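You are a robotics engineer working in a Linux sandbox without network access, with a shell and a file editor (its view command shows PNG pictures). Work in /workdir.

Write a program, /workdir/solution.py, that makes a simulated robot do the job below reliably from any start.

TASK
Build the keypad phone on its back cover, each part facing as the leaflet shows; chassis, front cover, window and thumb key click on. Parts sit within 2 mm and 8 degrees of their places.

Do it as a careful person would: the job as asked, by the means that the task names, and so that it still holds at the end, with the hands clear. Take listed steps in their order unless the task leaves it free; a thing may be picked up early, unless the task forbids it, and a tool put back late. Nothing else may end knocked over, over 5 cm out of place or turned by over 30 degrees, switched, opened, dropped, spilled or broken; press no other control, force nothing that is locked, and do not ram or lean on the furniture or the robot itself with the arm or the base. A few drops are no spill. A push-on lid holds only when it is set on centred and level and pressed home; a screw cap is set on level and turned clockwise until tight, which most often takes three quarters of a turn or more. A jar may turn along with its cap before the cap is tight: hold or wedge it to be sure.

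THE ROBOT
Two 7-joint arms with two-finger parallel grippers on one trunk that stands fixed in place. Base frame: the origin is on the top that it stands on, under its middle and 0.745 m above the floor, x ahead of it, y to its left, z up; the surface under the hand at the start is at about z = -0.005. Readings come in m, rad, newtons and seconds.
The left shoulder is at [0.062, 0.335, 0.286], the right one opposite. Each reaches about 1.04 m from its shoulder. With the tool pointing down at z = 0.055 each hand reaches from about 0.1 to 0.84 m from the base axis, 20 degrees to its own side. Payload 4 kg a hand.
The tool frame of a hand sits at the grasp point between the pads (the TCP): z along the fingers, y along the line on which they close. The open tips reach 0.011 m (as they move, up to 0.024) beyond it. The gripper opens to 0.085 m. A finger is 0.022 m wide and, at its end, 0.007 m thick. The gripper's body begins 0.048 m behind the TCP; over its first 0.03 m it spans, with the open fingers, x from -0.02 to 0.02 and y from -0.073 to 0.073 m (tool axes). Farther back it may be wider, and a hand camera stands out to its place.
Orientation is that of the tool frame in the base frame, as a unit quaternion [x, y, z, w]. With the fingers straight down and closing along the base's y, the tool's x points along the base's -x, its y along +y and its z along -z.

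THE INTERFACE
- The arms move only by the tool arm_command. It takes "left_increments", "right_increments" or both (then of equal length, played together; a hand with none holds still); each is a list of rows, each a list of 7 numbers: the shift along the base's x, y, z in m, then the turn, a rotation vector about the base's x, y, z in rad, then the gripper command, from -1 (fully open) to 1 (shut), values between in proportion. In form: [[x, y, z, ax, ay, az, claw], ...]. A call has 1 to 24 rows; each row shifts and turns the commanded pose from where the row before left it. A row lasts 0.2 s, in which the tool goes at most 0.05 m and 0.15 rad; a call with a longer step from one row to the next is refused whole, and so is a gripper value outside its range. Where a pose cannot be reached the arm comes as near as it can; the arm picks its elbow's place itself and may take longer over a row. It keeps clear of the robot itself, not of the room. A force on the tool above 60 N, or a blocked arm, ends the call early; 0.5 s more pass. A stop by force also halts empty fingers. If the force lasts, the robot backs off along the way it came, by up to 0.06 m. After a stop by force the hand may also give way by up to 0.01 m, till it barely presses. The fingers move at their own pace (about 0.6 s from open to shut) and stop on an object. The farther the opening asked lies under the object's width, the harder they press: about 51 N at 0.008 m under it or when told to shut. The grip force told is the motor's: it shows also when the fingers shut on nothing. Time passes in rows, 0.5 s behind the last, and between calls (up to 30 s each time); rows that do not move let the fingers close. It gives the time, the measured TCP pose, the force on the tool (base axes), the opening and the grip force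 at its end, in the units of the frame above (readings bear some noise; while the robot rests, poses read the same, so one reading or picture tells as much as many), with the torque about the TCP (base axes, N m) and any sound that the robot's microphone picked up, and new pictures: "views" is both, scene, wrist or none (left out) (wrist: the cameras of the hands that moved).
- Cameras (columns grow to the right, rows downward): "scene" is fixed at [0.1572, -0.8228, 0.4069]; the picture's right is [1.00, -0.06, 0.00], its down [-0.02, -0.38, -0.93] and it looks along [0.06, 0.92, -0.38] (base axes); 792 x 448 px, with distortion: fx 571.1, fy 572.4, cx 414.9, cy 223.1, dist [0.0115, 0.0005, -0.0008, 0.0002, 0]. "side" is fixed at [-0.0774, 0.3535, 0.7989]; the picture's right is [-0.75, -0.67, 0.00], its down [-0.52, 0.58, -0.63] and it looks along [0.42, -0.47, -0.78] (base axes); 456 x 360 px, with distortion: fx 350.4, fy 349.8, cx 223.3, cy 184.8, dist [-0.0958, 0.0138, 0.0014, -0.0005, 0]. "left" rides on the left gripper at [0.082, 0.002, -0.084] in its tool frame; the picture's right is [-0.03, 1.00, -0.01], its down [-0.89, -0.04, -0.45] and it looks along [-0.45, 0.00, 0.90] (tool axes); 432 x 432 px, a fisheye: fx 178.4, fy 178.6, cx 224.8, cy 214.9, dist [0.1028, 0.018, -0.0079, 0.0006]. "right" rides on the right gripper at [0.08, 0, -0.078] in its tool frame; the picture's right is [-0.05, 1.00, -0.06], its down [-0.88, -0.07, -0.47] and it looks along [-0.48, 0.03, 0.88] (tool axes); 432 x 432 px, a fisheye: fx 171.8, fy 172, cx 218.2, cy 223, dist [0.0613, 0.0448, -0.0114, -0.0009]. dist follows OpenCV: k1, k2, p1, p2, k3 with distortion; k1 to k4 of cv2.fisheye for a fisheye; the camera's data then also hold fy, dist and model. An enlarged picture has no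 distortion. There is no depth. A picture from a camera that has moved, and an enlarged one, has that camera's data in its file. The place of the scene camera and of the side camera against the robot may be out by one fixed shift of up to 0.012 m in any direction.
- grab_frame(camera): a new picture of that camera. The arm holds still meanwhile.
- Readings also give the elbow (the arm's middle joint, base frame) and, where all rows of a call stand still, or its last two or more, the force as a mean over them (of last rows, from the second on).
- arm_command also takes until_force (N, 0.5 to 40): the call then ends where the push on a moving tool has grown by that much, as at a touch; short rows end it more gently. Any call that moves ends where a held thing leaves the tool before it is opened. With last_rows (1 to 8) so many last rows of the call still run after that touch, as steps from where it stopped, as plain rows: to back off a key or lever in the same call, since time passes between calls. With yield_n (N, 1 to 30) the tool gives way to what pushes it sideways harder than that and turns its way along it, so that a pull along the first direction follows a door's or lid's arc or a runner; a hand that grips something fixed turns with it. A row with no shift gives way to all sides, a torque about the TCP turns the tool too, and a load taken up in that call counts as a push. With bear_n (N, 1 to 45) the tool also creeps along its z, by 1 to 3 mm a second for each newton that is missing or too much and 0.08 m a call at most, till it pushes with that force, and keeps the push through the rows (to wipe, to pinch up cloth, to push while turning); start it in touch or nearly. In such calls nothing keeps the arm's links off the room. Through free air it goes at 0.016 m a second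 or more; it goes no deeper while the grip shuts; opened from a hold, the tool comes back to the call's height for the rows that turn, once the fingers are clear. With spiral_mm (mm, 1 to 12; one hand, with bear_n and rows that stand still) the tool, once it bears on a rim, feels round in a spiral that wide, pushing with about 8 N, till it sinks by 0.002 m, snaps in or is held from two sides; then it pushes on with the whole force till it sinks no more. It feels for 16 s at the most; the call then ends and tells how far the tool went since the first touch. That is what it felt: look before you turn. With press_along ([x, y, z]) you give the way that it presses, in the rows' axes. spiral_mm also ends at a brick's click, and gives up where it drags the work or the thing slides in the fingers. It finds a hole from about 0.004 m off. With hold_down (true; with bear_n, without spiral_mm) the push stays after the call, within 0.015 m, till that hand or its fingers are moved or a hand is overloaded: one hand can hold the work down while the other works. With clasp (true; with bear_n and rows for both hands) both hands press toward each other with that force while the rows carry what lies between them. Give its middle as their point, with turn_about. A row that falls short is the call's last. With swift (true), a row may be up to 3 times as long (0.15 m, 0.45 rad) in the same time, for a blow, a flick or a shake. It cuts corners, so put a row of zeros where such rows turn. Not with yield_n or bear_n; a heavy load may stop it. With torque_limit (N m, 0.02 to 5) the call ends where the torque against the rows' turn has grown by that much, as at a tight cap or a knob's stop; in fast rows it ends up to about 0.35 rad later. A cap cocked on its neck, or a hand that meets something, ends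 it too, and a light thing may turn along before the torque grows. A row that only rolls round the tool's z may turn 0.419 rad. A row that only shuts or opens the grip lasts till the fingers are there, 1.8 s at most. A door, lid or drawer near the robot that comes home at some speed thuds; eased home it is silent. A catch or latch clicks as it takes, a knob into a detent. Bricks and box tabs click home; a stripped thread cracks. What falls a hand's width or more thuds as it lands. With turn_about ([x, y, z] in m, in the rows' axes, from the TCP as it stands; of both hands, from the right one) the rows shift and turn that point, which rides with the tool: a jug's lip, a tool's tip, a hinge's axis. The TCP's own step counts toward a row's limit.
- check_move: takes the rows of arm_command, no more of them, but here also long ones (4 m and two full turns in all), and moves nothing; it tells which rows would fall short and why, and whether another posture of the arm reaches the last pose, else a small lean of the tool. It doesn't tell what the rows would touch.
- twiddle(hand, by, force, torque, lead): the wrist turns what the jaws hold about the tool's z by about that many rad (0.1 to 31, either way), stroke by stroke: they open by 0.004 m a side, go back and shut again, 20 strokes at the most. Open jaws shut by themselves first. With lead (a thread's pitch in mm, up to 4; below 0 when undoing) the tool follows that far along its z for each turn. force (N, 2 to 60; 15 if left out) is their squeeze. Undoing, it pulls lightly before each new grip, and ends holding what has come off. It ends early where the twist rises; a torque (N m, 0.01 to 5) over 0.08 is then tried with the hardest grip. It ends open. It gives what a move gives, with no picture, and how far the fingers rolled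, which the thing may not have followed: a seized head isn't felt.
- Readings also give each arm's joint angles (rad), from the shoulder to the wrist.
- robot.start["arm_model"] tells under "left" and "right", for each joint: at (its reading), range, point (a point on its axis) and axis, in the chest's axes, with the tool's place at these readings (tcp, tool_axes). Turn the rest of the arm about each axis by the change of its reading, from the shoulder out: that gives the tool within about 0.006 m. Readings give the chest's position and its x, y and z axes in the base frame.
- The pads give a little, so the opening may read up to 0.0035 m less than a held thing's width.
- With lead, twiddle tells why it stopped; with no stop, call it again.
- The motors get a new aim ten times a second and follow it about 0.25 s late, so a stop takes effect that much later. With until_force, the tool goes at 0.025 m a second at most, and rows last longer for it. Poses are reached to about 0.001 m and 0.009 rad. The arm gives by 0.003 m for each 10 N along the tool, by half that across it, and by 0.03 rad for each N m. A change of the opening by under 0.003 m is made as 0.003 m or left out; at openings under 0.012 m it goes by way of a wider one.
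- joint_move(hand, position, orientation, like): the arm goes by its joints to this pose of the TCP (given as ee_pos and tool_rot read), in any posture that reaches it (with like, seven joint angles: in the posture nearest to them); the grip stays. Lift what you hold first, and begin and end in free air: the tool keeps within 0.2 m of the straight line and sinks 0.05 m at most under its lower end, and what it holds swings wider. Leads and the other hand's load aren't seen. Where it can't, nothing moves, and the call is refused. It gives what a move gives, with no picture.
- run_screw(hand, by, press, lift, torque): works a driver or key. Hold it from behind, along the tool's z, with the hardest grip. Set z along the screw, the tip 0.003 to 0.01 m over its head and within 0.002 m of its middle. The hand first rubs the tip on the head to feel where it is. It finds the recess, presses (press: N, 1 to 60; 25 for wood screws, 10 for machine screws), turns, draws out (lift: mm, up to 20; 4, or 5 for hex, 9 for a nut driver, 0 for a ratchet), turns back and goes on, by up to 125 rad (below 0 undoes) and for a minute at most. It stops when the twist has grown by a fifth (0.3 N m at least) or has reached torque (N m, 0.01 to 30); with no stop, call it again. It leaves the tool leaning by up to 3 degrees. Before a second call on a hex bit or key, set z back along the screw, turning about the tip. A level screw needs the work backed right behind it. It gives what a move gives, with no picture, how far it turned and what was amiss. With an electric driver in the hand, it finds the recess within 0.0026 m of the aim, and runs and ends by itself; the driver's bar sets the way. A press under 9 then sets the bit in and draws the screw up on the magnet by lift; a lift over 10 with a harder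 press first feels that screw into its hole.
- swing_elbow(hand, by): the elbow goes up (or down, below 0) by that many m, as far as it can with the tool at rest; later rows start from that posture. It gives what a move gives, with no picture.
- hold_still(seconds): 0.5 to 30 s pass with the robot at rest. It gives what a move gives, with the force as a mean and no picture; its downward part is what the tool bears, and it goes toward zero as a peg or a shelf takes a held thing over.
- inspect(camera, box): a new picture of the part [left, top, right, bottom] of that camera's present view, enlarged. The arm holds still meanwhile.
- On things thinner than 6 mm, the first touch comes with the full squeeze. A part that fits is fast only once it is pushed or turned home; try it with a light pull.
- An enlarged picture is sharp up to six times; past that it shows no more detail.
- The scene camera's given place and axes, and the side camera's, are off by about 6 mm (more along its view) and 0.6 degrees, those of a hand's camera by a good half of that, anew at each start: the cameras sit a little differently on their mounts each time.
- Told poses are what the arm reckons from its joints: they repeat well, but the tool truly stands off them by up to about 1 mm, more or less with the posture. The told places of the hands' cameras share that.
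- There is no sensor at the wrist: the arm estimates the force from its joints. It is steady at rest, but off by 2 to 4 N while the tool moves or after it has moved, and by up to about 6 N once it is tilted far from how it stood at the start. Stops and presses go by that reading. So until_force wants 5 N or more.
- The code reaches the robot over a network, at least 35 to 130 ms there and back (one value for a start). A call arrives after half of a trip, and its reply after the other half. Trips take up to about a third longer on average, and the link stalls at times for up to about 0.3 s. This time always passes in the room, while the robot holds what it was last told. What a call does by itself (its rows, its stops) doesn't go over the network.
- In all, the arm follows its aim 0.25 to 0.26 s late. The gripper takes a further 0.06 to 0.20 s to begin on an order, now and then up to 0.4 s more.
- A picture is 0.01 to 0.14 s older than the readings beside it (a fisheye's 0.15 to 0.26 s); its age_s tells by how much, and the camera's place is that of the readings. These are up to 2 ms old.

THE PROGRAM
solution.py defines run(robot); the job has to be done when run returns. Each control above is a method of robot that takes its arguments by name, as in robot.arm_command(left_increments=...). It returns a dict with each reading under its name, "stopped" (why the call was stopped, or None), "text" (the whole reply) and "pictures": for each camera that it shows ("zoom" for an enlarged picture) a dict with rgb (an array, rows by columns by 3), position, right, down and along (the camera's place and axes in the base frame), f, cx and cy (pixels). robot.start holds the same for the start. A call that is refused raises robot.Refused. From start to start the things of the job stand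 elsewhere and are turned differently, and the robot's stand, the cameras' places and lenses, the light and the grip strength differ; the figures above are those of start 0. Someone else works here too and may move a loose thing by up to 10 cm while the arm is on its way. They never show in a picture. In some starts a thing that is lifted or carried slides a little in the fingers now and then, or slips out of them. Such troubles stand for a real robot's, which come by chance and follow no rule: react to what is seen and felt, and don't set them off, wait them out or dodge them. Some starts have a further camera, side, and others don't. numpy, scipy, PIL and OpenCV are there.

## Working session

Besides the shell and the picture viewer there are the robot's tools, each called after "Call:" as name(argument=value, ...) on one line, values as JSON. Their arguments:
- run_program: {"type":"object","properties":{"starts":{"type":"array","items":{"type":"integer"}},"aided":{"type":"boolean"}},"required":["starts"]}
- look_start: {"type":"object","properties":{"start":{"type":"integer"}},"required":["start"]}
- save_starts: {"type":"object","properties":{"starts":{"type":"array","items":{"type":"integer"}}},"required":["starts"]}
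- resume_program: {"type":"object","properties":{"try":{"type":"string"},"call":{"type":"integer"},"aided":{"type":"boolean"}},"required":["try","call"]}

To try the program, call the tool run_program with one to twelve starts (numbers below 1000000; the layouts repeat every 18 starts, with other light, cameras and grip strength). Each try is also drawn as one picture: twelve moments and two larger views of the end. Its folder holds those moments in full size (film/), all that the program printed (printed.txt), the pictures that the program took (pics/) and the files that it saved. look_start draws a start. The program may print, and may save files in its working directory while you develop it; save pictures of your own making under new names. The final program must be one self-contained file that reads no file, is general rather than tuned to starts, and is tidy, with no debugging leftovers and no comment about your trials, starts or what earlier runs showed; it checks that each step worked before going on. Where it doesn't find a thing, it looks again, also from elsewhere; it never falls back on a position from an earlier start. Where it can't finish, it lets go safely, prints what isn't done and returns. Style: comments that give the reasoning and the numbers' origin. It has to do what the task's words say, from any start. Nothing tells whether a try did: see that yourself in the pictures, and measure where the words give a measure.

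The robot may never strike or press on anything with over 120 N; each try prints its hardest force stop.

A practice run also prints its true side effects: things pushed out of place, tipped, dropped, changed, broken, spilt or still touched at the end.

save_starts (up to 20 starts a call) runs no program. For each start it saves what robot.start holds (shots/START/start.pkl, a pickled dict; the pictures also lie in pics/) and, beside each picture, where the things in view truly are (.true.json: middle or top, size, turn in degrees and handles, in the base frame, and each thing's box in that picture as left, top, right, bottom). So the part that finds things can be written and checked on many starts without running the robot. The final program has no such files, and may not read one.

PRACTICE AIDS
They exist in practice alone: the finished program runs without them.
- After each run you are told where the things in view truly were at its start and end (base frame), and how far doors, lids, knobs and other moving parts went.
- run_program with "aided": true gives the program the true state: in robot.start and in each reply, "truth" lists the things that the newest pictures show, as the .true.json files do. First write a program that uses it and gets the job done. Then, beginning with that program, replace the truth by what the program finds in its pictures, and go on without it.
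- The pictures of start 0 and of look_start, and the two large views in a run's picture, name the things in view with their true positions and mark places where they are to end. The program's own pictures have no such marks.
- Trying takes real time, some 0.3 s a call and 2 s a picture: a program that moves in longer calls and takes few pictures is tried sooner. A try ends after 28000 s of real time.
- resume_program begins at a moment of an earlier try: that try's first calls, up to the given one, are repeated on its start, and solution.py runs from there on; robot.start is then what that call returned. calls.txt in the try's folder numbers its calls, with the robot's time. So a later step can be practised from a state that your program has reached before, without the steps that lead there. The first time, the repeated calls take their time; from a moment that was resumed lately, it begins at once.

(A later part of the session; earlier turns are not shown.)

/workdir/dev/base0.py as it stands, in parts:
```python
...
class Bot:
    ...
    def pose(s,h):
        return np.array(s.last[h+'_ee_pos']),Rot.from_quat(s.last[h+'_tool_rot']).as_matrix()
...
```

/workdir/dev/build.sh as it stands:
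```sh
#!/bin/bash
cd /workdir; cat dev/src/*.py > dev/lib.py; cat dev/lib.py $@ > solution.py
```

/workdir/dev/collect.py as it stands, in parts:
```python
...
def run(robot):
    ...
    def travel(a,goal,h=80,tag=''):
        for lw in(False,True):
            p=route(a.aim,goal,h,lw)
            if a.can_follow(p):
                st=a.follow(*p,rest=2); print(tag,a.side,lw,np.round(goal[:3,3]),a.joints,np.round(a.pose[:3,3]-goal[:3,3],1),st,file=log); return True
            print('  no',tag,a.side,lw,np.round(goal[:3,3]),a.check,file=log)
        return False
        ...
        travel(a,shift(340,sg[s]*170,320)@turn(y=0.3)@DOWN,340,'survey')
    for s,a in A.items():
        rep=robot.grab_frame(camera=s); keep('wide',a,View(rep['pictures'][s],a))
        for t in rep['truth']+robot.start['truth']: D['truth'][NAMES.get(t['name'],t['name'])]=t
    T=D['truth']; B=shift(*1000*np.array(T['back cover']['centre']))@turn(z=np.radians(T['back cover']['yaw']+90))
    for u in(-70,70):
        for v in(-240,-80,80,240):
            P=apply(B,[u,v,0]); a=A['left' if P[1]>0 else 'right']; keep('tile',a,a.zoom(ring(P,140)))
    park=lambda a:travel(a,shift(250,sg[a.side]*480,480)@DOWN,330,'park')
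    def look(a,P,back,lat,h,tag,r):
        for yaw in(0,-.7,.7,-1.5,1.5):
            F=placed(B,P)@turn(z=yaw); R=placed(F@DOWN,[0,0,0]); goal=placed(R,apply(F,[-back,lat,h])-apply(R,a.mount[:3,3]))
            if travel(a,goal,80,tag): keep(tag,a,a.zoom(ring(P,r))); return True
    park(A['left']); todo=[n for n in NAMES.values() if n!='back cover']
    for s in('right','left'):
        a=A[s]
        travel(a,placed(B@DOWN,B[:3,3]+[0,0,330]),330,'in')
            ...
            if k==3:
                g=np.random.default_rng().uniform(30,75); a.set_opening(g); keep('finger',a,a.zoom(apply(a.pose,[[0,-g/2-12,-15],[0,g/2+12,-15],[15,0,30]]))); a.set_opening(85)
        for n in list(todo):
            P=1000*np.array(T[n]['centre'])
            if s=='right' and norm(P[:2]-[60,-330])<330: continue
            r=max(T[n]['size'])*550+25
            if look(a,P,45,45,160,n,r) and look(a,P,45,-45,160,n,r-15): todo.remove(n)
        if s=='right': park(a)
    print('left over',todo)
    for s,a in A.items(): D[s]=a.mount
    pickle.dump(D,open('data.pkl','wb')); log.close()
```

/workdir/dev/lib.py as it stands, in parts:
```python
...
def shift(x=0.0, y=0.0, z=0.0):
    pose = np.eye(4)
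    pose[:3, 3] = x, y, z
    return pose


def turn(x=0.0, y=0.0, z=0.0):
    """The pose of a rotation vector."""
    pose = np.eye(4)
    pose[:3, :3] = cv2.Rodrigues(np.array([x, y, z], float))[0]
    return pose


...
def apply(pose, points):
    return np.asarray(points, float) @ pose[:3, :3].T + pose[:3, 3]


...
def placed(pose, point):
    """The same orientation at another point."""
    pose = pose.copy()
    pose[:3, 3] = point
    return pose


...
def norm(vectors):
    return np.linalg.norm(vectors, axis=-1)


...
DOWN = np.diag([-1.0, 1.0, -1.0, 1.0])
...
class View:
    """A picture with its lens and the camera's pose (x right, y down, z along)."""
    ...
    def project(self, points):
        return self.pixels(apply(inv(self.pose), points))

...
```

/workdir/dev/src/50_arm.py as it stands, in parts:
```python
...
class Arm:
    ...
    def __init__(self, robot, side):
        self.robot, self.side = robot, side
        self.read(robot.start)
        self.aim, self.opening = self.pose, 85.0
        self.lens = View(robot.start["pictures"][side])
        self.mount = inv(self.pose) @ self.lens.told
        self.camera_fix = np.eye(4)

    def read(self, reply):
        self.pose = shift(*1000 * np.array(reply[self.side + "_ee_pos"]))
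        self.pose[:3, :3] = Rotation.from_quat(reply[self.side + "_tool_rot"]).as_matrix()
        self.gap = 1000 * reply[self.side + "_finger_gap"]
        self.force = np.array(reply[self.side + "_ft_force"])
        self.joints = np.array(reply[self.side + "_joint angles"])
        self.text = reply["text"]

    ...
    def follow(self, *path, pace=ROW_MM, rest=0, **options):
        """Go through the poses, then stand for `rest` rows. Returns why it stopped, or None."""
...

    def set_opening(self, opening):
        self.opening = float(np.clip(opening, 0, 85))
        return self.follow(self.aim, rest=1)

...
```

View /tmp/m.png

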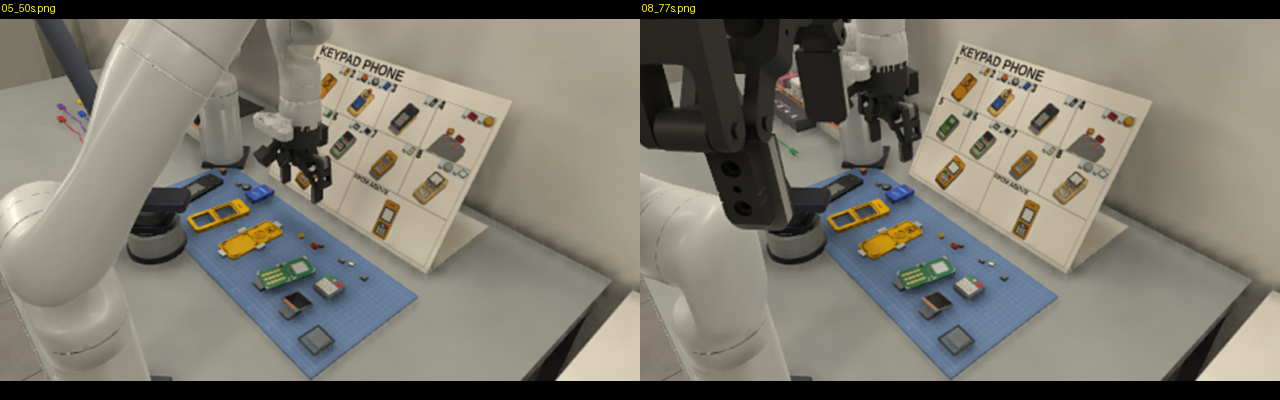

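```bash
cd /workdir
python3 - <<'E'
s=open('dev/src/50_arm.py').read()
s=s.replace('''    def set_opening(self''','''    def swing(self, pose, joints):
        """Go by the joints, which also puts the arm into a known posture."""
        self.read(self.robot.joint_move(
            hand=self.side, position=(pose[:3, 3] / 1000).tolist(),
            orientation=Rotation.from_matrix(pose[:3, :3]).as_quat().tolist(), like=joints))
        self.aim = pose if norm(self.pose[:3, 3] - pose[:3, 3]) < 3 else self.pose

    def park(self):
        """Fold up high over the arm's own column, clear of the other arm and of the wall."""
        self.swing(shift(220, 388 * self.sign, 540) @ turn(z=1.39 * self.sign) @ DOWN,
                   [-0.35, -0.25, 0, 1.3, 0, 2.0, 2.1])

    def get_ready(self):
        """Elbow up and the hand over the work, higher than the leaflet's top."""
        self.swing(shift(260, 120 * self.sign, 340) @ DOWN, [0.8, 0.1, 0, 1.6, 0, 1.4, 2.3])

    def set_opening(self''').replace('''        self.read(robot.start)
''','''        self.sign = 1 if side == "left" else -1
        self.read(robot.start)
''')
s=s.replace("shift(220, 388 * self.sign, 540)","shift(220, 388 * self.sign, 500)")
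open('dev/src/50_arm.py','w').write(s)
s=open('dev/collect.py').read()
s=s.replace("park=lambda a:travel(a,shift(250,sg[a.side]*480,480)@DOWN,330,'park')","def park(a):\n        a.follow(placed(a.aim,[*a.aim[:2,3],340])); a.park(); print('park',a.joints,a.pose[:3,3],file=log)")
s=s.replace("        a=A[s]\n","        a=A[s]; a.get_ready(); print('ready',a.joints,file=log)\n")
s=s.replace("print('left over',todo)","todo and print('left over',todo)")
open('dev/collect.py','w').write(s)
E
dev/build.sh dev/collect.py
```

```text
(no output)
```

Call:
run_program(starts=[1,2,3,4,5,6,7,8,9,10,11,13], aided=true)

```text
start 1: the program ran to its end; ended at 113 s after 142 calls; force stops 0; side effects: none; picture: runs/009_start1/film.png
truly, at the start (base frame, m): phone battery middle [0.358, 0.182, 0.008], turned -93.0 degrees; loudspeaker middle [0.342, 0.231, 0.001], turned -89.0 degrees; camera module middle [0.359, 0.309, 0.008], turned -90.0 degrees; buzzer motor middle [0.362, 0.013, 0.0], turned -105.0 degrees; earpiece middle [0.344, -0.135, 0.0], turned -79.0 degrees; main board middle [0.247, -0.048, 0.007], turned -96.0 degrees; screen module middle [0.218, -0.129, 0.006], turned -78.0 degrees; keypad middle [0.29, -0.119, 0.009], turned -90.0 degrees; chassis middle [0.237, 0.315, 0.004], turned 100.0 degrees; front cover middle [0.249, 0.183, 0.003], turned -72.0 degrees; screen window middle [0.216, -0.191, 0.006], turned -90.0 degrees; thumb key middle [0.342, -0.167, 0.0], turned -76.0 degrees; keypad phone leaflet middle [0.523, -0.023, 0.117], turned -92.0 degrees; back cover middle [0.271, 0.069, 0.001], turned -90.0 degrees; green round plug middle [0.28, 0.512, -0.001], turned -180.0 degrees
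truly, at the end (base frame, m): phone battery middle [0.358, 0.182, 0.008], turned -93.0 degrees; loudspeaker middle [0.342, 0.231, 0.001], turned -89.0 degrees; camera module middle [0.359, 0.309, 0.008], turned -90.0 degrees; buzzer motor middle [0.362, 0.013, 0.0], turned -105.0 degrees; earpiece middle [0.344, -0.135, 0.0], turned -79.0 degrees; main board middle [0.247, -0.048, 0.007], turned -96.0 degrees; screen module middle [0.218, -0.129, 0.006], turned -78.0 degrees; keypad middle [0.29, -0.119, 0.009], turned -90.0 degrees; chassis middle [0.237, 0.315, 0.004], turned 100.0 degrees; front cover middle [0.249, 0.183, 0.003], turned -72.0 degrees; screen window middle [0.216, -0.191, 0.006], turned -90.0 degrees; thumb key middle [0.342, -0.167, 0.0], turned -76.0 degrees; keypad phone leaflet middle [0.523, -0.023, 0.117], turned -92.0 degrees; back cover middle [0.271, 0.069, 0.001], turned -90.0 degrees

start 2: the program ran to its end; ended at 103 s after 136 calls; force stops 0; side effects: none; picture: runs/009_start2/film.png
truly, at the start (base frame, m): phone battery middle [0.322, 0.18, 0.003], turned -111.0 degrees; loudspeaker middle [0.379, 0.153, 0.003], turned -97.0 degrees; camera module middle [0.388, 0.23, 0.01], turned -96.0 degrees; buzzer motor middle [0.355, -0.092, 0.009], turned -96.0 degrees; earpiece middle [0.35, -0.145, 0.009], turned -96.0 degrees; main board middle [0.249, -0.093, 0.009], turned -98.0 degrees; screen module middle [0.203, -0.157, 0.008], turned -118.0 degrees; keypad middle [0.289, -0.18, 0.011], turned -93.0 degrees; chassis middle [0.254, 0.319, 0.004], turned 127.0 degrees; front cover middle [0.294, 0.095, 0.005], turned -108.0 degrees; screen window middle [0.211, -0.227, 0.007], turned -101.0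 degrees; thumb key middle [0.256, -0.215, 0.002], turned -24.0 degrees; keypad phone leaflet middle [0.521, -0.13, 0.125], turned -95.0 degrees; back cover middle [0.281, 0.013, 0.003], turned -96.0 degrees; green round plug middle [0.338, 0.452, 0.001], turned 174.0 degrees; blue small plug middle [0.283, 0.49, 0.0], turned -157.0 degrees
truly, at the end (base frame, m): phone battery middle [0.322, 0.18, 0.003], turned -111.0 degrees; loudspeaker middle [0.379, 0.153, 0.003], turned -97.0 degrees; camera module middle [0.388, 0.23, 0.01], turned -96.0 degrees; main board middle [0.249, -0.093, 0.009], turned -98.0 degrees; screen module middle [0.203, -0.157, 0.008], turned -118.0 degrees; keypad middle [0.289, -0.18, 0.011], turned -93.0 degrees; chassis middle [0.254, 0.319, 0.004], turned 127.0 degrees; front cover middle [0.294, 0.095, 0.005], turned -108.0 degrees; screen window middle [0.211, -0.227, 0.007], turned -101.0 degrees; thumb key middle [0.256, -0.215, 0.002], turned -24.0 degrees; keypad phone leaflet middle [0.521, -0.13, 0.125], turned -95.0 degrees; back cover middle [0.281, 0.013, 0.003], turned -96.0 degrees

start 3: the program ran to its end; ended at 123 s after 144 calls; force stops 0; side effects: none; picture: runs/009_start3/film.png
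truly, at the start (base frame, m): phone battery middle [0.329, 0.052, 0.013], turned -92.0 degrees; loudspeaker middle [0.322, 0.14, 0.006], turned -100.0 degrees; camera module middle [0.309, -0.259, 0.013], turned -93.0 degrees; buzzer motor middle [0.314, -0.15, 0.013], turned -93.0 degrees; earpiece middle [0.312, -0.205, 0.013], turned -93.0 degrees; main board middle [0.2, -0.146, 0.012], turned -95.0 degrees; screen module middle [0.166, -0.242, 0.011], turned -92.0 degrees; keypad middle [0.241, -0.231, 0.014], turned -93.0 degrees; chassis middle [0.204, 0.112, 0.009], turned -114.0 degrees; front cover middle [0.205, 0.221, 0.008], turned 41.0 degrees; screen window middle [0.162, -0.306, 0.011], turned -103.0 degrees; thumb key middle [0.331, 0.183, 0.012], turned -93.0 degrees; keypad phone leaflet middle [0.52, -0.02, 0.13], turned -95.0 degrees; back cover middle [0.232, -0.046, 0.006], turned -93.0 degrees
truly, at the end (base frame, m): phone battery middle [0.329, 0.052, 0.013], turned -92.0 degrees; loudspeaker middle [0.322, 0.14, 0.006], turned -100.0 degrees; camera module middle [0.309, -0.259, 0.013], turned -93.0 degrees; buzzer motor middle [0.314, -0.15, 0.013], turned -93.0 degrees; earpiece middle [0.312, -0.205, 0.013], turned -93.0 degrees; main board middle [0.2, -0.146, 0.012], turned -95.0 degrees; screen module middle [0.166, -0.242, 0.011], turned -92.0 degrees; keypad middle [0.241, -0.231, 0.014], turned -93.0 degrees; chassis middle [0.204, 0.112, 0.009], turned -114.0 degrees; front cover middle [0.205, 0.221, 0.008], turned 41.0 degrees; screen window middle [0.162, -0.306, 0.011], turned -103.0 degrees; thumb key middle [0.331, 0.183, 0.012], turned -93.0 degrees; back cover middle [0.232, -0.046, 0.006], turned -93.0 degrees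; keypad phone leaflet middle [0.52, -0.02, 0.13], turned -95.0 degrees

start 4: the program ran to its end; ended at 119 s after 142 calls; force stops 0; side effects: none; picture: runs/009_start4/film.png
truly, at the start (base frame, m): phone battery middle [0.389, 0.164, 0.01], turned -92.0 degrees; loudspeaker middle [0.353, 0.236, 0.003], turned -72.0 degrees; camera module middle [0.37, 0.291, 0.01], turned -84.0 degrees; buzzer motor middle [0.395, -0.058, 0.002], turned -105.0 degrees; earpiece middle [0.393, -0.121, 0.002], turned -100.0 degrees; main board middle [0.287, -0.067, 0.009], turned -76.0 degrees; screen module middle [0.258, -0.157, 0.009], turned -74.0 degrees; keypad middle [0.342, -0.153, 0.011], turned -84.0 degrees; chassis middle [0.24, 0.312, 0.006], turned -104.0 degrees; front cover middle [0.257, 0.176, 0.005], turned 97.0 degrees; screen window middle [0.272, -0.241, 0.008], turned -89.0 degrees; thumb key middle [0.37, -0.214, 0.002], turned 46.0 degrees; keypad phone leaflet middle [0.548, 0.035, 0.121], turned -87.0 degrees; back cover middle [0.304, 0.038, 0.003], turned -84.0 degrees; blue small plug middle [0.229, 0.423, -0.001], turned 162.0 degrees; green round plug middle [0.271, 0.479, 0.0], turned -174.0 degrees
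truly, at the end (base frame, m): phone battery middle [0.389, 0.164, 0.01], turned -92.0 degrees; loudspeaker middle [0.353, 0.236, 0.003], turned -72.0 degrees; camera module middle [0.37, 0.291, 0.01], turned -84.0 degrees; buzzer motor middle [0.395, -0.058, 0.002], turned -105.0 degrees; earpiece middle [0.393, -0.121, 0.002], turned -100.0 degrees; main board middle [0.287, -0.067, 0.009], turned -76.0 degrees; screen module middle [0.258, -0.157, 0.009], turned -74.0 degrees; keypad middle [0.342, -0.153, 0.011], turned -84.0 degrees; chassis middle [0.24, 0.312, 0.006], turned -104.0 degrees; front cover middle [0.257, 0.176, 0.005], turned 97.0 degrees; screen window middle [0.272, -0.241, 0.008], turned -89.0 degrees; thumb key middle [0.37, -0.214, 0.002], turned 46.0 degrees; back cover middle [0.304, 0.038, 0.003], turned -84.0 degrees; keypad phone leaflet middle [0.548, 0.035, 0.121], turned -87.0 degrees

start 5: the program ran to its end; ended at 108 s after 136 calls; force stops 0; side effects: none; picture: runs/009_start5/film.png
truly, at the start (base frame, m): phone battery middle [0.356, 0.125, 0.01], turned -92.0 degrees; loudspeaker middle [0.358, 0.195, 0.01], turned -92.0 degrees; camera module middle [0.36, 0.255, 0.01], turned -92.0 degrees; buzzer motor middle [0.302, -0.084, 0.002], turned -95.0 degrees; earpiece middle [0.323, -0.134, 0.002], turned -110.0 degrees; main board middle [0.225, -0.075, 0.009], turned -99.0 degrees; screen module middle [0.187, -0.161, 0.008], turned -95.0 degrees; keypad middle [0.276, -0.164, 0.011], turned -92.0 degrees; chassis middle [0.238, 0.245, 0.006], turned 60.0 degrees; front cover middle [0.252, 0.122, 0.005], turned -69.0 degrees; screen window middle [0.188, -0.227, 0.008], turned -94.0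 degrees; thumb key middle [0.322, -0.196, 0.002], turned 14.0 degrees; keypad phone leaflet middle [0.523, -0.091, 0.124], turned -90.0 degrees; back cover middle [0.264, 0.022, 0.003], turned -92.0 degrees; green round plug middle [0.291, 0.464, 0.001], turned 178.0 degrees
truly, at the end (base frame, m): phone battery middle [0.356, 0.125, 0.01], turned -92.0 degrees; loudspeaker middle [0.358, 0.195, 0.01], turned -92.0 degrees; camera module middle [0.36, 0.255, 0.01], turned -92.0 degrees; main board middle [0.225, -0.075, 0.009], turned -99.0 degrees; screen module middle [0.187, -0.161, 0.008], turned -95.0 degrees; keypad middle [0.276, -0.164, 0.011], turned -92.0 degrees; chassis middle [0.238, 0.245, 0.006], turned 60.0 degrees; front cover middle [0.252, 0.122, 0.005], turned -69.0 degrees; screen window middle [0.188, -0.227, 0.008], turned -94.0 degrees; thumb key middle [0.322, -0.196, 0.002], turned 14.0 degrees; keypad phone leaflet middle [0.523, -0.091, 0.124], turned -90.0 degrees; back cover middle [0.264, 0.022, 0.003], turned -92.0 degrees

start 6: the program ran to its end; ended at 127 s after 142 calls; force stops 0; side effects: none; picture: runs/009_start6/film.png
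truly, at the start (base frame, m): phone battery middle [0.388, 0.146, 0.01], turned -92.0 degrees; loudspeaker middle [0.397, 0.23, 0.002], turned -91.0 degrees; camera module middle [0.392, 0.276, 0.009], turned -92.0 degrees; buzzer motor middle [0.37, -0.051, 0.001], turned -68.0 degrees; earpiece middle [0.369, -0.118, 0.001], turned -122.0 degrees; main board middle [0.264, -0.092, 0.008], turned -98.0 degrees; screen module middle [0.229, -0.166, 0.008], turned -99.0 degrees; keypad middle [0.3, -0.166, 0.011], turned -92.0 degrees; chassis middle [0.279, 0.17, 0.005], turned -91.0 degrees; front cover middle [0.301, 0.249, 0.004], turned -93.0 degrees; screen window middle [0.23, -0.24, 0.007], turned -107.0 degrees; thumb key middle [0.336, -0.115, 0.001], turned 70.0 degrees; keypad phone leaflet middle [0.581, 0.047, 0.124], turned -90.0 degrees; green round plug middle [0.32, 0.472, 0.0], turned 178.0 degrees; back cover middle [0.289, 0.031, 0.002], turned -92.0 degrees; wiring chart middle [0.604, 0.665, 0.202], turned -95.0 degrees
truly, at the end (base frame, m): phone battery middle [0.388, 0.146, 0.01], turned -92.0 degrees; loudspeaker middle [0.397, 0.23, 0.002], turned -91.0 degrees; camera module middle [0.392, 0.276, 0.009], turned -92.0 degrees; buzzer motor middle [0.37, -0.051, 0.001], turned -68.0 degrees; earpiece middle [0.369, -0.118, 0.001], turned -122.0 degrees; main board middle [0.264, -0.092, 0.008], turned -98.0 degrees; screen module middle [0.229, -0.166, 0.008], turned -99.0 degrees; keypad middle [0.3, -0.166, 0.011], turned -92.0 degrees; chassis middle [0.279, 0.17, 0.005], turned -91.0 degrees; front cover middle [0.301, 0.249, 0.004], turned -93.0 degrees; screen window middle [0.23, -0.24, 0.007], turned -107.0 degrees; thumb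 key middle [0.336, -0.115, 0.001], turned 70.0 degrees; back cover middle [0.289, 0.031, 0.002], turned -92.0 degrees

start 7: the program ran to its end; ended at 117 s after 136 calls; force stops 0; side effects: none; picture: runs/009_start7/film.png
truly, at the start (base frame, m): phone battery middle [0.374, 0.14, 0.01], turned -84.0 degrees; loudspeaker middle [0.336, 0.187, 0.003], turned -86.0 degrees; camera module middle [0.367, 0.201, 0.01], turned -93.0 degrees; buzzer motor middle [0.394, -0.052, 0.009], turned -84.0 degrees; earpiece middle [0.4, -0.103, 0.009], turned -84.0 degrees; main board middle [0.305, -0.063, 0.009], turned -77.0 degrees; screen module middle [0.269, -0.146, 0.008], turned -84.0 degrees; keypad middle [0.34, -0.181, 0.004], turned -89.0 degrees; chassis middle [0.276, 0.105, 0.006], turned -75.0 degrees; front cover middle [0.266, 0.257, 0.005], turned 152.0 degrees; screen window middle [0.283, -0.206, 0.007], turned -81.0 degrees; thumb key middle [0.364, -0.105, 0.002], turned -151.0 degrees; keypad phone leaflet middle [0.542, 0.07, 0.125], turned -85.0 degrees; green round plug middle [0.266, 0.475, 0.001], turned -174.0 degrees; back cover middle [0.302, 0.033, 0.003], turned -84.0 degrees; blue small plug middle [0.195, 0.45, 0.0], turned 167.0 degrees
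truly, at the end (base frame, m): phone battery middle [0.374, 0.14, 0.01], turned -84.0 degrees; loudspeaker middle [0.336, 0.187, 0.003], turned -86.0 degrees; camera module middle [0.367, 0.201, 0.01], turned -93.0 degrees; buzzer motor middle [0.394, -0.052, 0.009], turned -84.0 degrees; earpiece middle [0.4, -0.103, 0.009], turned -84.0 degrees; main board middle [0.305, -0.063, 0.009], turned -77.0 degrees; screen module middle [0.269, -0.146, 0.008], turned -84.0 degrees; keypad middle [0.34, -0.181, 0.004], turned -89.0 degrees; chassis middle [0.276, 0.105, 0.006], turned -75.0 degrees; front cover middle [0.266, 0.257, 0.005], turned 152.0 degrees; screen window middle [0.283, -0.206, 0.007], turned -81.0 degrees; back cover middle [0.302, 0.033, 0.003], turned -84.0 degrees; keypad phone leaflet middle [0.542, 0.07, 0.125], turned -85.0 degrees

start 8: the program ran to its end; ended at 111 s after 136 calls; force stops 0; side effects: none; picture: runs/009_start8/film.png
truly, at the start (base frame, m): phone battery middle [0.447, 0.085, 0.006], turned -88.0 degrees; loudspeaker middle [0.426, 0.162, 0.003], turned -76.0 degrees; camera module middle [0.443, 0.215, 0.006], turned -95.0 degrees; buzzer motor middle [0.397, -0.091, -0.002], turned -87.0 degrees; earpiece middle [0.378, -0.162, -0.002], turned -66.0 degrees; main board middle [0.286, -0.149, 0.005], turned -87.0 degrees; screen module middle [0.254, -0.217, 0.004], turned -95.0 degrees; keypad middle [0.33, -0.223, 0.007], turned -85.0 degrees; chassis middle [0.328, 0.103, 0.002], turned -91.0 degrees; front cover middle [0.287, 0.233, 0.001], turned -44.0 degrees; screen window middle [0.246, -0.306, 0.004], turned -94.0 degrees; thumb key middle [0.402, -0.259, 0.005], turned -95.0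 degrees; keypad phone leaflet middle [0.616, -0.085, 0.122], turned -94.0 degrees; back cover middle [0.328, -0.027, -0.001], turned -95.0 degrees; blue small plug middle [0.331, 0.395, -0.005], turned -175.0 degrees; green round plug middle [0.379, 0.412, -0.004], turned 175.0 degrees
truly, at the end (base frame, m): phone battery middle [0.447, 0.085, 0.006], turned -88.0 degrees; loudspeaker middle [0.426, 0.162, 0.003], turned -76.0 degrees; camera module middle [0.443, 0.215, 0.006], turned -95.0 degrees; earpiece middle [0.378, -0.162, -0.002], turned -66.0 degrees; main board middle [0.286, -0.149, 0.005], turned -87.0 degrees; screen module middle [0.254, -0.217, 0.004], turned -95.0 degrees; keypad middle [0.33, -0.223, 0.007], turned -85.0 degrees; chassis middle [0.328, 0.103, 0.002], turned -91.0 degrees; front cover middle [0.287, 0.233, 0.001], turned -44.0 degrees; screen window middle [0.246, -0.306, 0.004], turned -94.0 degrees; thumb key middle [0.402, -0.259, 0.005], turned -95.0 degrees; back cover middle [0.328, -0.027, -0.001], turned -95.0 degrees; keypad phone leaflet middle [0.616, -0.085, 0.122], turned -94.0 degrees

start 9: the program ran to its end; ended at 126 s after 148 calls; force stops 0; side effects: none; picture: runs/009_start9/film.png
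truly, at the start (base frame, m): phone battery middle [0.417, 0.017, 0.013], turned -78.0 degrees; loudspeaker middle [0.362, 0.13, 0.005], turned -66.0 degrees; camera module middle [0.4, 0.143, 0.013], turned -87.0 degrees; buzzer motor middle [0.374, -0.234, 0.005], turned -84.0 degrees; earpiece middle [0.409, -0.21, 0.006], turned -52.0 degrees; main board middle [0.303, -0.214, 0.012], turned -86.0 degrees; screen module middle [0.28, -0.292, 0.011], turned -92.0 degrees; keypad middle [0.359, -0.284, 0.014], turned -87.0 degrees; chassis middle [0.301, 0.06, 0.009], turned -94.0 degrees; front cover middle [0.284, 0.248, 0.003], turned -80.0 degrees; screen window middle [0.273, -0.365, 0.01], turned -90.0 degrees; thumb key middle [0.406, -0.301, 0.004], turned 107.0 degrees; keypad phone leaflet middle [0.57, -0.104, 0.121], turned -85.0 degrees; back cover middle [0.325, -0.1, 0.006], turned -87.0 degrees; green round plug middle [0.311, 0.342, 0.003], turned -177.0 degrees
truly, at the end (base frame, m): phone battery middle [0.417, 0.017, 0.013], turned -78.0 degrees; loudspeaker middle [0.362, 0.13, 0.005], turned -66.0 degrees; camera module middle [0.4, 0.143, 0.013], turned -87.0 degrees; buzzer motor middle [0.374, -0.234, 0.005], turned -84.0 degrees; earpiece middle [0.409, -0.21, 0.006], turned -52.0 degrees; main board middle [0.303, -0.214, 0.012], turned -86.0 degrees; screen module middle [0.28, -0.292, 0.011], turned -92.0 degrees; keypad middle [0.359, -0.284, 0.014], turned -87.0 degrees; chassis middle [0.302, 0.001, 0.009], turned -96.0 degrees; front cover middle [0.284, 0.248, 0.003], turned -80.0 degrees; screen window middle [0.273, -0.365, 0.01], turned -90.0 degrees; thumb key middle [0.406, -0.301, 0.004], turned 107.0 degrees;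 back cover middle [0.325, -0.1, 0.006], turned -87.0 degrees; keypad phone leaflet middle [0.57, -0.104, 0.121], turned -85.0 degrees

start 10: the program ran to its end; ended at 105 s after 140 calls; force stops 0; side effects: none; picture: runs/009_start10/film.png
truly, at the start (base frame, m): phone battery middle [0.325, 0.071, 0.01], turned -98.0 degrees; loudspeaker middle [0.266, 0.12, 0.002], turned -71.0 degrees; camera module middle [0.351, 0.198, 0.009], turned -96.0 degrees; buzzer motor middle [0.321, -0.134, 0.009], turned -95.0 degrees; earpiece middle [0.316, -0.189, 0.009], turned -95.0 degrees; main board middle [0.2, -0.138, 0.009], turned -88.0 degrees; screen module middle [0.314, -0.248, 0.008], turned -79.0 degrees; keypad middle [0.25, -0.258, 0.004], turned -83.0 degrees; chassis middle [0.209, 0.078, 0.006], turned -112.0 degrees; front cover middle [0.234, 0.222, 0.004], turned 47.0 degrees; screen window middle [0.177, -0.275, 0.007], turned -103.0 degrees; thumb key middle [0.164, -0.211, 0.008], turned -93.0 degrees; keypad phone leaflet middle [0.509, -0.134, 0.118], turned -88.0 degrees; back cover middle [0.242, -0.028, 0.003], turned -95.0 degrees; green round plug middle [0.29, 0.413, 0.001], turned 175.0 degrees
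truly, at the end (base frame, m): phone battery middle [0.325, 0.071, 0.01], turned -98.0 degrees; loudspeaker middle [0.266, 0.12, 0.002], turned -71.0 degrees; camera module middle [0.351, 0.198, 0.009], turned -96.0 degrees; buzzer motor middle [0.321, -0.134, 0.009], turned -95.0 degrees; earpiece middle [0.316, -0.189, 0.009], turned -95.0 degrees; main board middle [0.2, -0.138, 0.009], turned -88.0 degrees; screen module middle [0.314, -0.248, 0.008], turned -79.0 degrees; keypad middle [0.25, -0.258, 0.004], turned -83.0 degrees; chassis middle [0.209, 0.078, 0.006], turned -112.0 degrees; front cover middle [0.234, 0.222, 0.004], turned 47.0 degrees; screen window middle [0.177, -0.275, 0.007], turned -103.0 degrees; thumb key middle [0.164, -0.211, 0.008], turned -93.0 degrees; back cover middle [0.242, -0.028, 0.003], turned -95.0 degrees; keypad phone leaflet middle [0.509, -0.134, 0.118], turned -88.0 degrees

start 11: the program ran to its end; ended at 110 s after 142 calls; force stops 0; side effects: none; picture: runs/009_start11/film.png
truly, at the start (base frame, m): phone battery middle [0.423, 0.14, 0.007], turned -94.0 degrees; loudspeaker middle [0.423, 0.239, -0.001], turned -82.0 degrees; camera module middle [0.431, 0.275, 0.006], turned -95.0 degrees; buzzer motor middle [0.345, -0.031, -0.002], turned -94.0 degrees; earpiece middle [0.373, -0.058, -0.002], turned -85.0 degrees; main board middle [0.299, -0.08, 0.005], turned -95.0 degrees; screen module middle [0.244, -0.234, 0.005], turned -74.0 degrees; keypad middle [0.317, -0.167, 0.007], turned -82.0 degrees; chassis middle [0.312, 0.156, 0.002], turned -94.0 degrees; front cover middle [0.337, 0.267, 0.001], turned -106.0 degrees; screen window middle [0.24, -0.151, 0.004], turned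 -103.0 degrees; thumb key middle [0.37, -0.181, -0.002], turned -127.0 degrees; keypad phone leaflet middle [0.56, -0.034, 0.122], turned -99.0 degrees; back cover middle [0.318, 0.038, -0.001], turned -95.0 degrees; green round plug middle [0.368, 0.478, -0.003], turned 175.0 degrees
truly, at the end (base frame, m): phone battery middle [0.423, 0.14, 0.007], turned -94.0 degrees; loudspeaker middle [0.423, 0.239, -0.001], turned -82.0 degrees; camera module middle [0.431, 0.275, 0.006], turned -95.0 degrees; buzzer motor middle [0.345, -0.031, -0.002], turned -94.0 degrees; earpiece middle [0.373, -0.058, -0.002], turned -85.0 degrees; main board middle [0.299, -0.08, 0.005], turned -95.0 degrees; screen module middle [0.244, -0.234, 0.005], turned -74.0 degrees; keypad middle [0.317, -0.167, 0.007], turned -82.0 degrees; chassis middle [0.312, 0.156, 0.002], turned -94.0 degrees; front cover middle [0.337, 0.267, 0.001], turned -106.0 degrees; screen window middle [0.24, -0.151, 0.004], turned -103.0 degrees; thumb key middle [0.37, -0.181, -0.002], turned -127.0 degrees; back cover middle [0.318, 0.038, -0.001], turned -95.0 degrees; keypad phone leaflet middle [0.56, -0.034, 0.122], turned -99.0 degrees

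start 13: the program ran to its end; ended at 125 s after 144 calls; force stops 0; side effects: none; picture: runs/009_start13/film.png
truly, at the start (base frame, m): phone battery middle [0.293, 0.098, 0.011], turned -91.0 degrees; loudspeaker middle [0.175, 0.18, 0.004], turned -67.0 degrees; camera module middle [0.314, 0.233, 0.011], turned -96.0 degrees; buzzer motor middle [0.264, -0.064, 0.003], turned -110.0 degrees; earpiece middle [0.253, -0.181, 0.003], turned -71.0 degrees; main board middle [0.159, -0.105, 0.01], turned -90.0 degrees; screen module middle [0.132, -0.25, 0.01], turned -93.0 degrees; keypad middle [0.209, -0.176, 0.012], turned -103.0 degrees; chassis middle [0.213, 0.309, 0.006], turned 146.0 degrees; front cover middle [0.176, 0.088, 0.006], turned -103.0 degrees; screen window middle [0.14, -0.177, 0.009], turned -88.0 degrees; thumb key middle [0.257, -0.252, 0.003], turned 4.0 degrees; keypad phone leaflet middle [0.476, 0.02, 0.119], turned -90.0 degrees; back cover middle [0.203, 0.005, 0.004], turned -96.0 degrees; green round plug middle [0.258, 0.444, 0.002], turned 174.0 degrees
truly, at the end (base frame, m): phone battery middle [0.293, 0.098, 0.011], turned -91.0 degrees; loudspeaker middle [0.175, 0.18, 0.004], turned -67.0 degrees; buzzer motor middle [0.264, -0.064, 0.003], turned -110.0 degrees; earpiece middle [0.253, -0.181, 0.003], turned -71.0 degrees; main board middle [0.159, -0.105, 0.01], turned -90.0 degrees; screen module middle [0.132, -0.25, 0.01], turned -93.0 degrees; keypad middle [0.209, -0.176, 0.012], turned -103.0 degrees; chassis middle [0.213, 0.309, 0.006], turned 146.0 degrees; front cover middle [0.176, 0.088, 0.006], turned -103.0 degrees; screen window middle [0.14, -0.177, 0.009], turned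 -88.0 degrees; thumb key middle [0.257, -0.252, 0.003], turned 4.0 degrees; back cover middle [0.203, 0.005, 0.004], turned -96.0 degrees; keypad phone leaflet middle [0.476, 0.02, 0.119], turned -90.0 degrees
```

Call:
run_program(starts=[14,15,16,17], aided=true)

```text
start 14: the program ran to its end; ended at 105 s after 136 calls; force stops 0; side effects: none; picture: runs/010_start14/film.png
truly, at the start (base frame, m): phone battery middle [0.364, 0.088, 0.014], turned -95.0 degrees; loudspeaker middle [0.366, 0.174, 0.007], turned -82.0 degrees; camera module middle [0.366, 0.206, 0.014], turned -89.0 degrees; buzzer motor middle [0.372, -0.126, 0.014], turned -89.0 degrees; earpiece middle [0.373, -0.181, 0.014], turned -89.0 degrees; main board middle [0.256, -0.14, 0.013], turned -79.0 degrees; screen module middle [0.24, -0.22, 0.013], turned -101.0 degrees; keypad middle [0.308, -0.192, 0.014], turned -94.0 degrees; chassis middle [0.237, 0.228, 0.011], turned 83.0 degrees; front cover middle [0.281, 0.112, 0.009], turned 178.0 degrees; screen window middle [0.248, -0.281, 0.012], turned -91.0 degrees; thumb key middle [0.3, -0.271, 0.006], turned -87.0 degrees; keypad phone leaflet middle [0.533, 0.047, 0.13], turned -87.0 degrees; back cover middle [0.283, -0.028, 0.008], turned -89.0 degrees; green round plug middle [0.288, 0.415, 0.005], turned -179.0 degrees; blue small plug middle [0.242, 0.398, 0.004], turned -131.0 degrees
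truly, at the end (base frame, m): phone battery middle [0.364, 0.088, 0.014], turned -95.0 degrees; loudspeaker middle [0.366, 0.174, 0.007], turned -82.0 degrees; camera module middle [0.366, 0.206, 0.014], turned -89.0 degrees; earpiece middle [0.373, -0.181, 0.014], turned -89.0 degrees; main board middle [0.256, -0.14, 0.013], turned -79.0 degrees; screen module middle [0.24, -0.22, 0.013], turned -101.0 degrees; keypad middle [0.308, -0.192, 0.014], turned -94.0 degrees; chassis middle [0.237, 0.228, 0.011], turned 83.0 degrees; front cover middle [0.281, 0.112, 0.009], turned 178.0 degrees; screen window middle [0.248, -0.281, 0.012], turned -91.0 degrees; thumb key middle [0.3, -0.271, 0.006], turned -87.0 degrees; back cover middle [0.283, -0.028, 0.008], turned -89.0 degrees; keypad phone leaflet middle [0.533, 0.047, 0.13], turned -87.0 degrees

start 15: the program ran to its end; ended at 106 s after 136 calls; force stops 0; side effects: none; picture: runs/010_start15/film.png
truly, at the start (base frame, m): phone battery middle [0.32, 0.138, 0.014], turned -86.0 degrees; loudspeaker middle [0.279, 0.205, 0.007], turned -85.0 degrees; camera module middle [0.33, 0.263, 0.014], turned -93.0 degrees; buzzer motor middle [0.313, -0.069, 0.014], turned -93.0 degrees; earpiece middle [0.31, -0.123, 0.014], turned -93.0 degrees; main board middle [0.198, -0.081, 0.013], turned -75.0 degrees; screen module middle [0.167, -0.148, 0.013], turned -84.0 degrees; keypad middle [0.252, -0.152, 0.015], turned -109.0 degrees; chassis middle [0.203, 0.279, 0.01], turned 84.0 degrees; front cover middle [0.213, 0.148, 0.009], turned 70.0 degrees; screen window middle [0.165, -0.215, 0.012], turned -103.0 degrees; thumb key middle [0.304, -0.21, 0.006], turned -26.0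 degrees; keypad phone leaflet middle [0.516, 0.018, 0.126], turned -97.0 degrees; back cover middle [0.231, 0.035, 0.007], turned -93.0 degrees
truly, at the end (base frame, m): phone battery middle [0.32, 0.138, 0.014], turned -86.0 degrees; loudspeaker middle [0.279, 0.205, 0.007], turned -85.0 degrees; camera module middle [0.33, 0.263, 0.014], turned -93.0 degrees; earpiece middle [0.31, -0.123, 0.014], turned -93.0 degrees; main board middle [0.198, -0.081, 0.013], turned -75.0 degrees; screen module middle [0.167, -0.148, 0.013], turned -84.0 degrees; keypad middle [0.252, -0.152, 0.015], turned -109.0 degrees; chassis middle [0.203, 0.279, 0.01], turned 84.0 degrees; front cover middle [0.213, 0.148, 0.009], turned 70.0 degrees; screen window middle [0.165, -0.215, 0.012], turned -103.0 degrees; thumb key middle [0.304, -0.21, 0.006], turned -26.0 degrees; back cover middle [0.231, 0.035, 0.007], turned -93.0 degrees; keypad phone leaflet middle [0.516, 0.018, 0.126], turned -97.0 degrees

start 16: the program ran to its end; ended at 113 s after 136 calls; force stops 0; side effects: none; picture: runs/010_start16/film.png
truly, at the start (base frame, m): phone battery middle [0.407, 0.091, 0.009], turned -80.0 degrees; loudspeaker middle [0.362, 0.209, 0.002], turned -100.0 degrees; camera module middle [0.412, 0.211, 0.009], turned -97.0 degrees; buzzer motor middle [0.372, -0.116, 0.008], turned -97.0 degrees; earpiece middle [0.365, -0.169, 0.008], turned -97.0 degrees; main board middle [0.233, -0.116, 0.008], turned -80.0 degrees; screen module middle [0.215, -0.186, 0.007], turned -94.0 degrees; keypad middle [0.293, -0.174, 0.009], turned -97.0 degrees; chassis middle [0.287, 0.293, 0.004], turned 139.0 degrees; front cover middle [0.292, 0.087,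 0.004], turned 68.0 degrees; screen window middle [0.22, -0.254, 0.007], turned -103.0 degrees; thumb key middle [0.334, -0.242, 0.001], turned -150.0 degrees; keypad phone leaflet middle [0.554, 0.009, 0.136], turned -96.0 degrees; back cover middle [0.298, -0.008, 0.002], turned -97.0 degrees; blue small plug middle [0.295, 0.398, -0.001], turned 131.0 degrees; green round plug middle [0.363, 0.43, 0.0], turned 173.0 degrees
truly, at the end (base frame, m): phone battery middle [0.407, 0.091, 0.009], turned -80.0 degrees; loudspeaker middle [0.362, 0.209, 0.002], turned -100.0 degrees; camera module middle [0.412, 0.211, 0.009], turned -97.0 degrees; earpiece middle [0.365, -0.169, 0.008], turned -97.0 degrees; main board middle [0.233, -0.116, 0.008], turned -80.0 degrees; screen module middle [0.215, -0.186, 0.007], turned -94.0 degrees; keypad middle [0.293, -0.174, 0.009], turned -97.0 degrees; chassis middle [0.287, 0.293, 0.004], turned 139.0 degrees; front cover middle [0.292, 0.087, 0.004], turned 68.0 degrees; screen window middle [0.22, -0.254, 0.007], turned -103.0 degrees; thumb key middle [0.334, -0.242, 0.001], turned -150.0 degrees; back cover middle [0.298, -0.008, 0.002], turned -97.0 degrees; keypad phone leaflet middle [0.554, 0.009, 0.136], turned -96.0 degrees

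start 17: the program ran to its end; ended at 129 s after 136 calls; force stops 0; side effects: none; picture: runs/010_start17/film.png
truly, at the start (base frame, m): phone battery middle [0.354, 0.13, 0.01], turned -86.0 degrees; loudspeaker middle [0.337, 0.181, 0.003], turned -91.0 degrees; camera module middle [0.331, -0.118, 0.01], turned -94.0 degrees; buzzer motor middle [0.354, 0.253, 0.01], turned -94.0 degrees; earpiece middle [0.334, -0.066, 0.01], turned -82.0 degrees; main board middle [0.233, -0.059, 0.009], turned -83.0 degrees; screen module middle [0.195, -0.13, 0.009], turned -92.0 degrees; keypad middle [0.323, -0.16, 0.01], turned -89.0 degrees; chassis middle [0.24, 0.298, 0.006], turned -57.0 degrees; front cover middle [0.258, 0.15, 0.005], turned 132.0 degrees; screen window middle [0.194, -0.203, 0.008], turned -96.0 degrees; thumb key middle [0.272, -0.221, 0.002], turned 103.0 degrees; keypad phone leaflet middle [0.535, 0.007, 0.125], turned -92.0 degrees; back cover middle [0.256, 0.035, 0.004], turned -94.0 degrees; green round plug middle [0.295, 0.476, 0.002], turned 176.0 degrees; wiring chart middle [0.605, 0.709, 0.218], turned -95.0 degrees
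truly, at the end (base frame, m): phone battery middle [0.354, 0.13, 0.01], turned -86.0 degrees; loudspeaker middle [0.337, 0.181, 0.003], turned -91.0 degrees; camera module middle [0.331, -0.118, 0.01], turned -94.0 degrees; buzzer motor middle [0.354, 0.253, 0.01], turned -94.0 degrees; earpiece middle [0.334, -0.066, 0.01], turned -82.0 degrees; main board middle [0.233, -0.059, 0.009], turned -83.0 degrees; screen module middle [0.195, -0.13, 0.009], turned -92.0 degrees; keypad middle [0.323, -0.16, 0.01], turned -89.0 degrees; chassis middle [0.24, 0.298, 0.006], turned -57.0 degrees; front cover middle [0.258, 0.15, 0.005], turned 132.0 degrees; screen window middle [0.194, -0.203, 0.008], turned -96.0 degrees; thumb key middle [0.272, -0.221, 0.002], turned 103.0 degrees; back cover middle [0.256, 0.035, 0.004], turned -94.0 degrees; keypad phone leaflet middle [0.535, 0.007, 0.125], turned -92.0 degrees
```

```bash
cd /workdir; ls runs | tr '\n' ' '; grep -h -e park -e ready runs/010_start14/log.txt
```

```text
002_start0 005_start0 006_start0 007_start0 007_start12 008_start6 009_start1 009_start10 009_start11 009_start13 009_start2 009_start3 009_start4 009_start5 009_start6 009_start7 009_start8 009_start9 010_start14 010_start15 010_start16 010_start17 park [-0.394 -0.291 -0.014  1.468 -0.009  1.965  2.124] [219.3 388.4 500.1]
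ready [ 0.449 -0.038 -0.339  1.789 -0.012  1.389  2.36 ]
park [-0.415 -0.29  -0.03   1.466 -0.012  1.963  2.133] [ 220.3 -388.3  500.4]
ready [ 0.541 -0.038 -0.25   1.789 -0.01   1.393  2.353]
```

```bash
cd /workdir
cat > dev/data.py <<'E'
import sys,glob,pickle; sys.path.insert(0,'/workdir/dev')
from lib import *
import lib
def load(l):
    D=pickle.load(open([f for f in sorted(glob.glob('/workdir/runs/*_start%d/data.pkl'%l))][0],'rb'))
    vs=[]
    for tag,side,d in D['views']:
        v=View.__new__(View); v.__dict__.update(d); v.tag=tag; v.side=side; vs.append(v)
    D['views']=vs
    return D
def tpose(t):
    c=1000*np.array(t['centre']); c[2]=1000*t['foot_top_z'][0] if t['tilt']<2 else c[2]-500*t['size'][2]
    return shift(*c)@turn(z=np.radians(t['yaw']))
def grid(ims,cols,f='/tmp/m.png',sc=1):
    H=max(i.shape[0] for i in ims);W=max(i.shape[1] for i in ims)
    ims=[np.pad(i,((0,H-i.shape[0]),(0,W-i.shape[1]),(0,0))) for i in ims]; ims+=[ims[0]*0]*(-len(ims)%cols)
    M=np.vstack([np.hstack(ims[i:i+cols]) for i in range(0,len(ims),cols)])
    if sc!=1: M=cv2.resize(M,None,fx=sc,fy=sc,interpolation=cv2.INTER_AREA)
    cv2.imwrite(f,M[...,::-1])
E
python3 - <<'E'
import sys; sys.path.insert(0,'dev')
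from data import *
ims=[]
for l in range(18):
    D=load(l); B=tpose(D['truth']['back cover'])
    X,Y=np.meshgrid(np.arange(-400,360,1.25),-np.arange(-150,130,1.25)); P=apply(B,np.stack([X,Y,X*0+5],-1))
    out=np.zeros(X.shape+(3,),np.uint8); best=np.full(X.shape,1e9)
    for v in D['views']:
        if v.tag=='tile':
            uv=v.project(P).astype(np.float32); e=np.abs(uv-216).max(-1); m=e<best; out[m]=cv2.remap(v.rgb,uv[...,0],uv[...,1],1)[m]; best[m]=e[m]
    cv2.putText(out,str(l),(3,15),0,.5,(255,0,0)); ims.append(out)
grid(ims,3)
E
```

```text
(no output)
```

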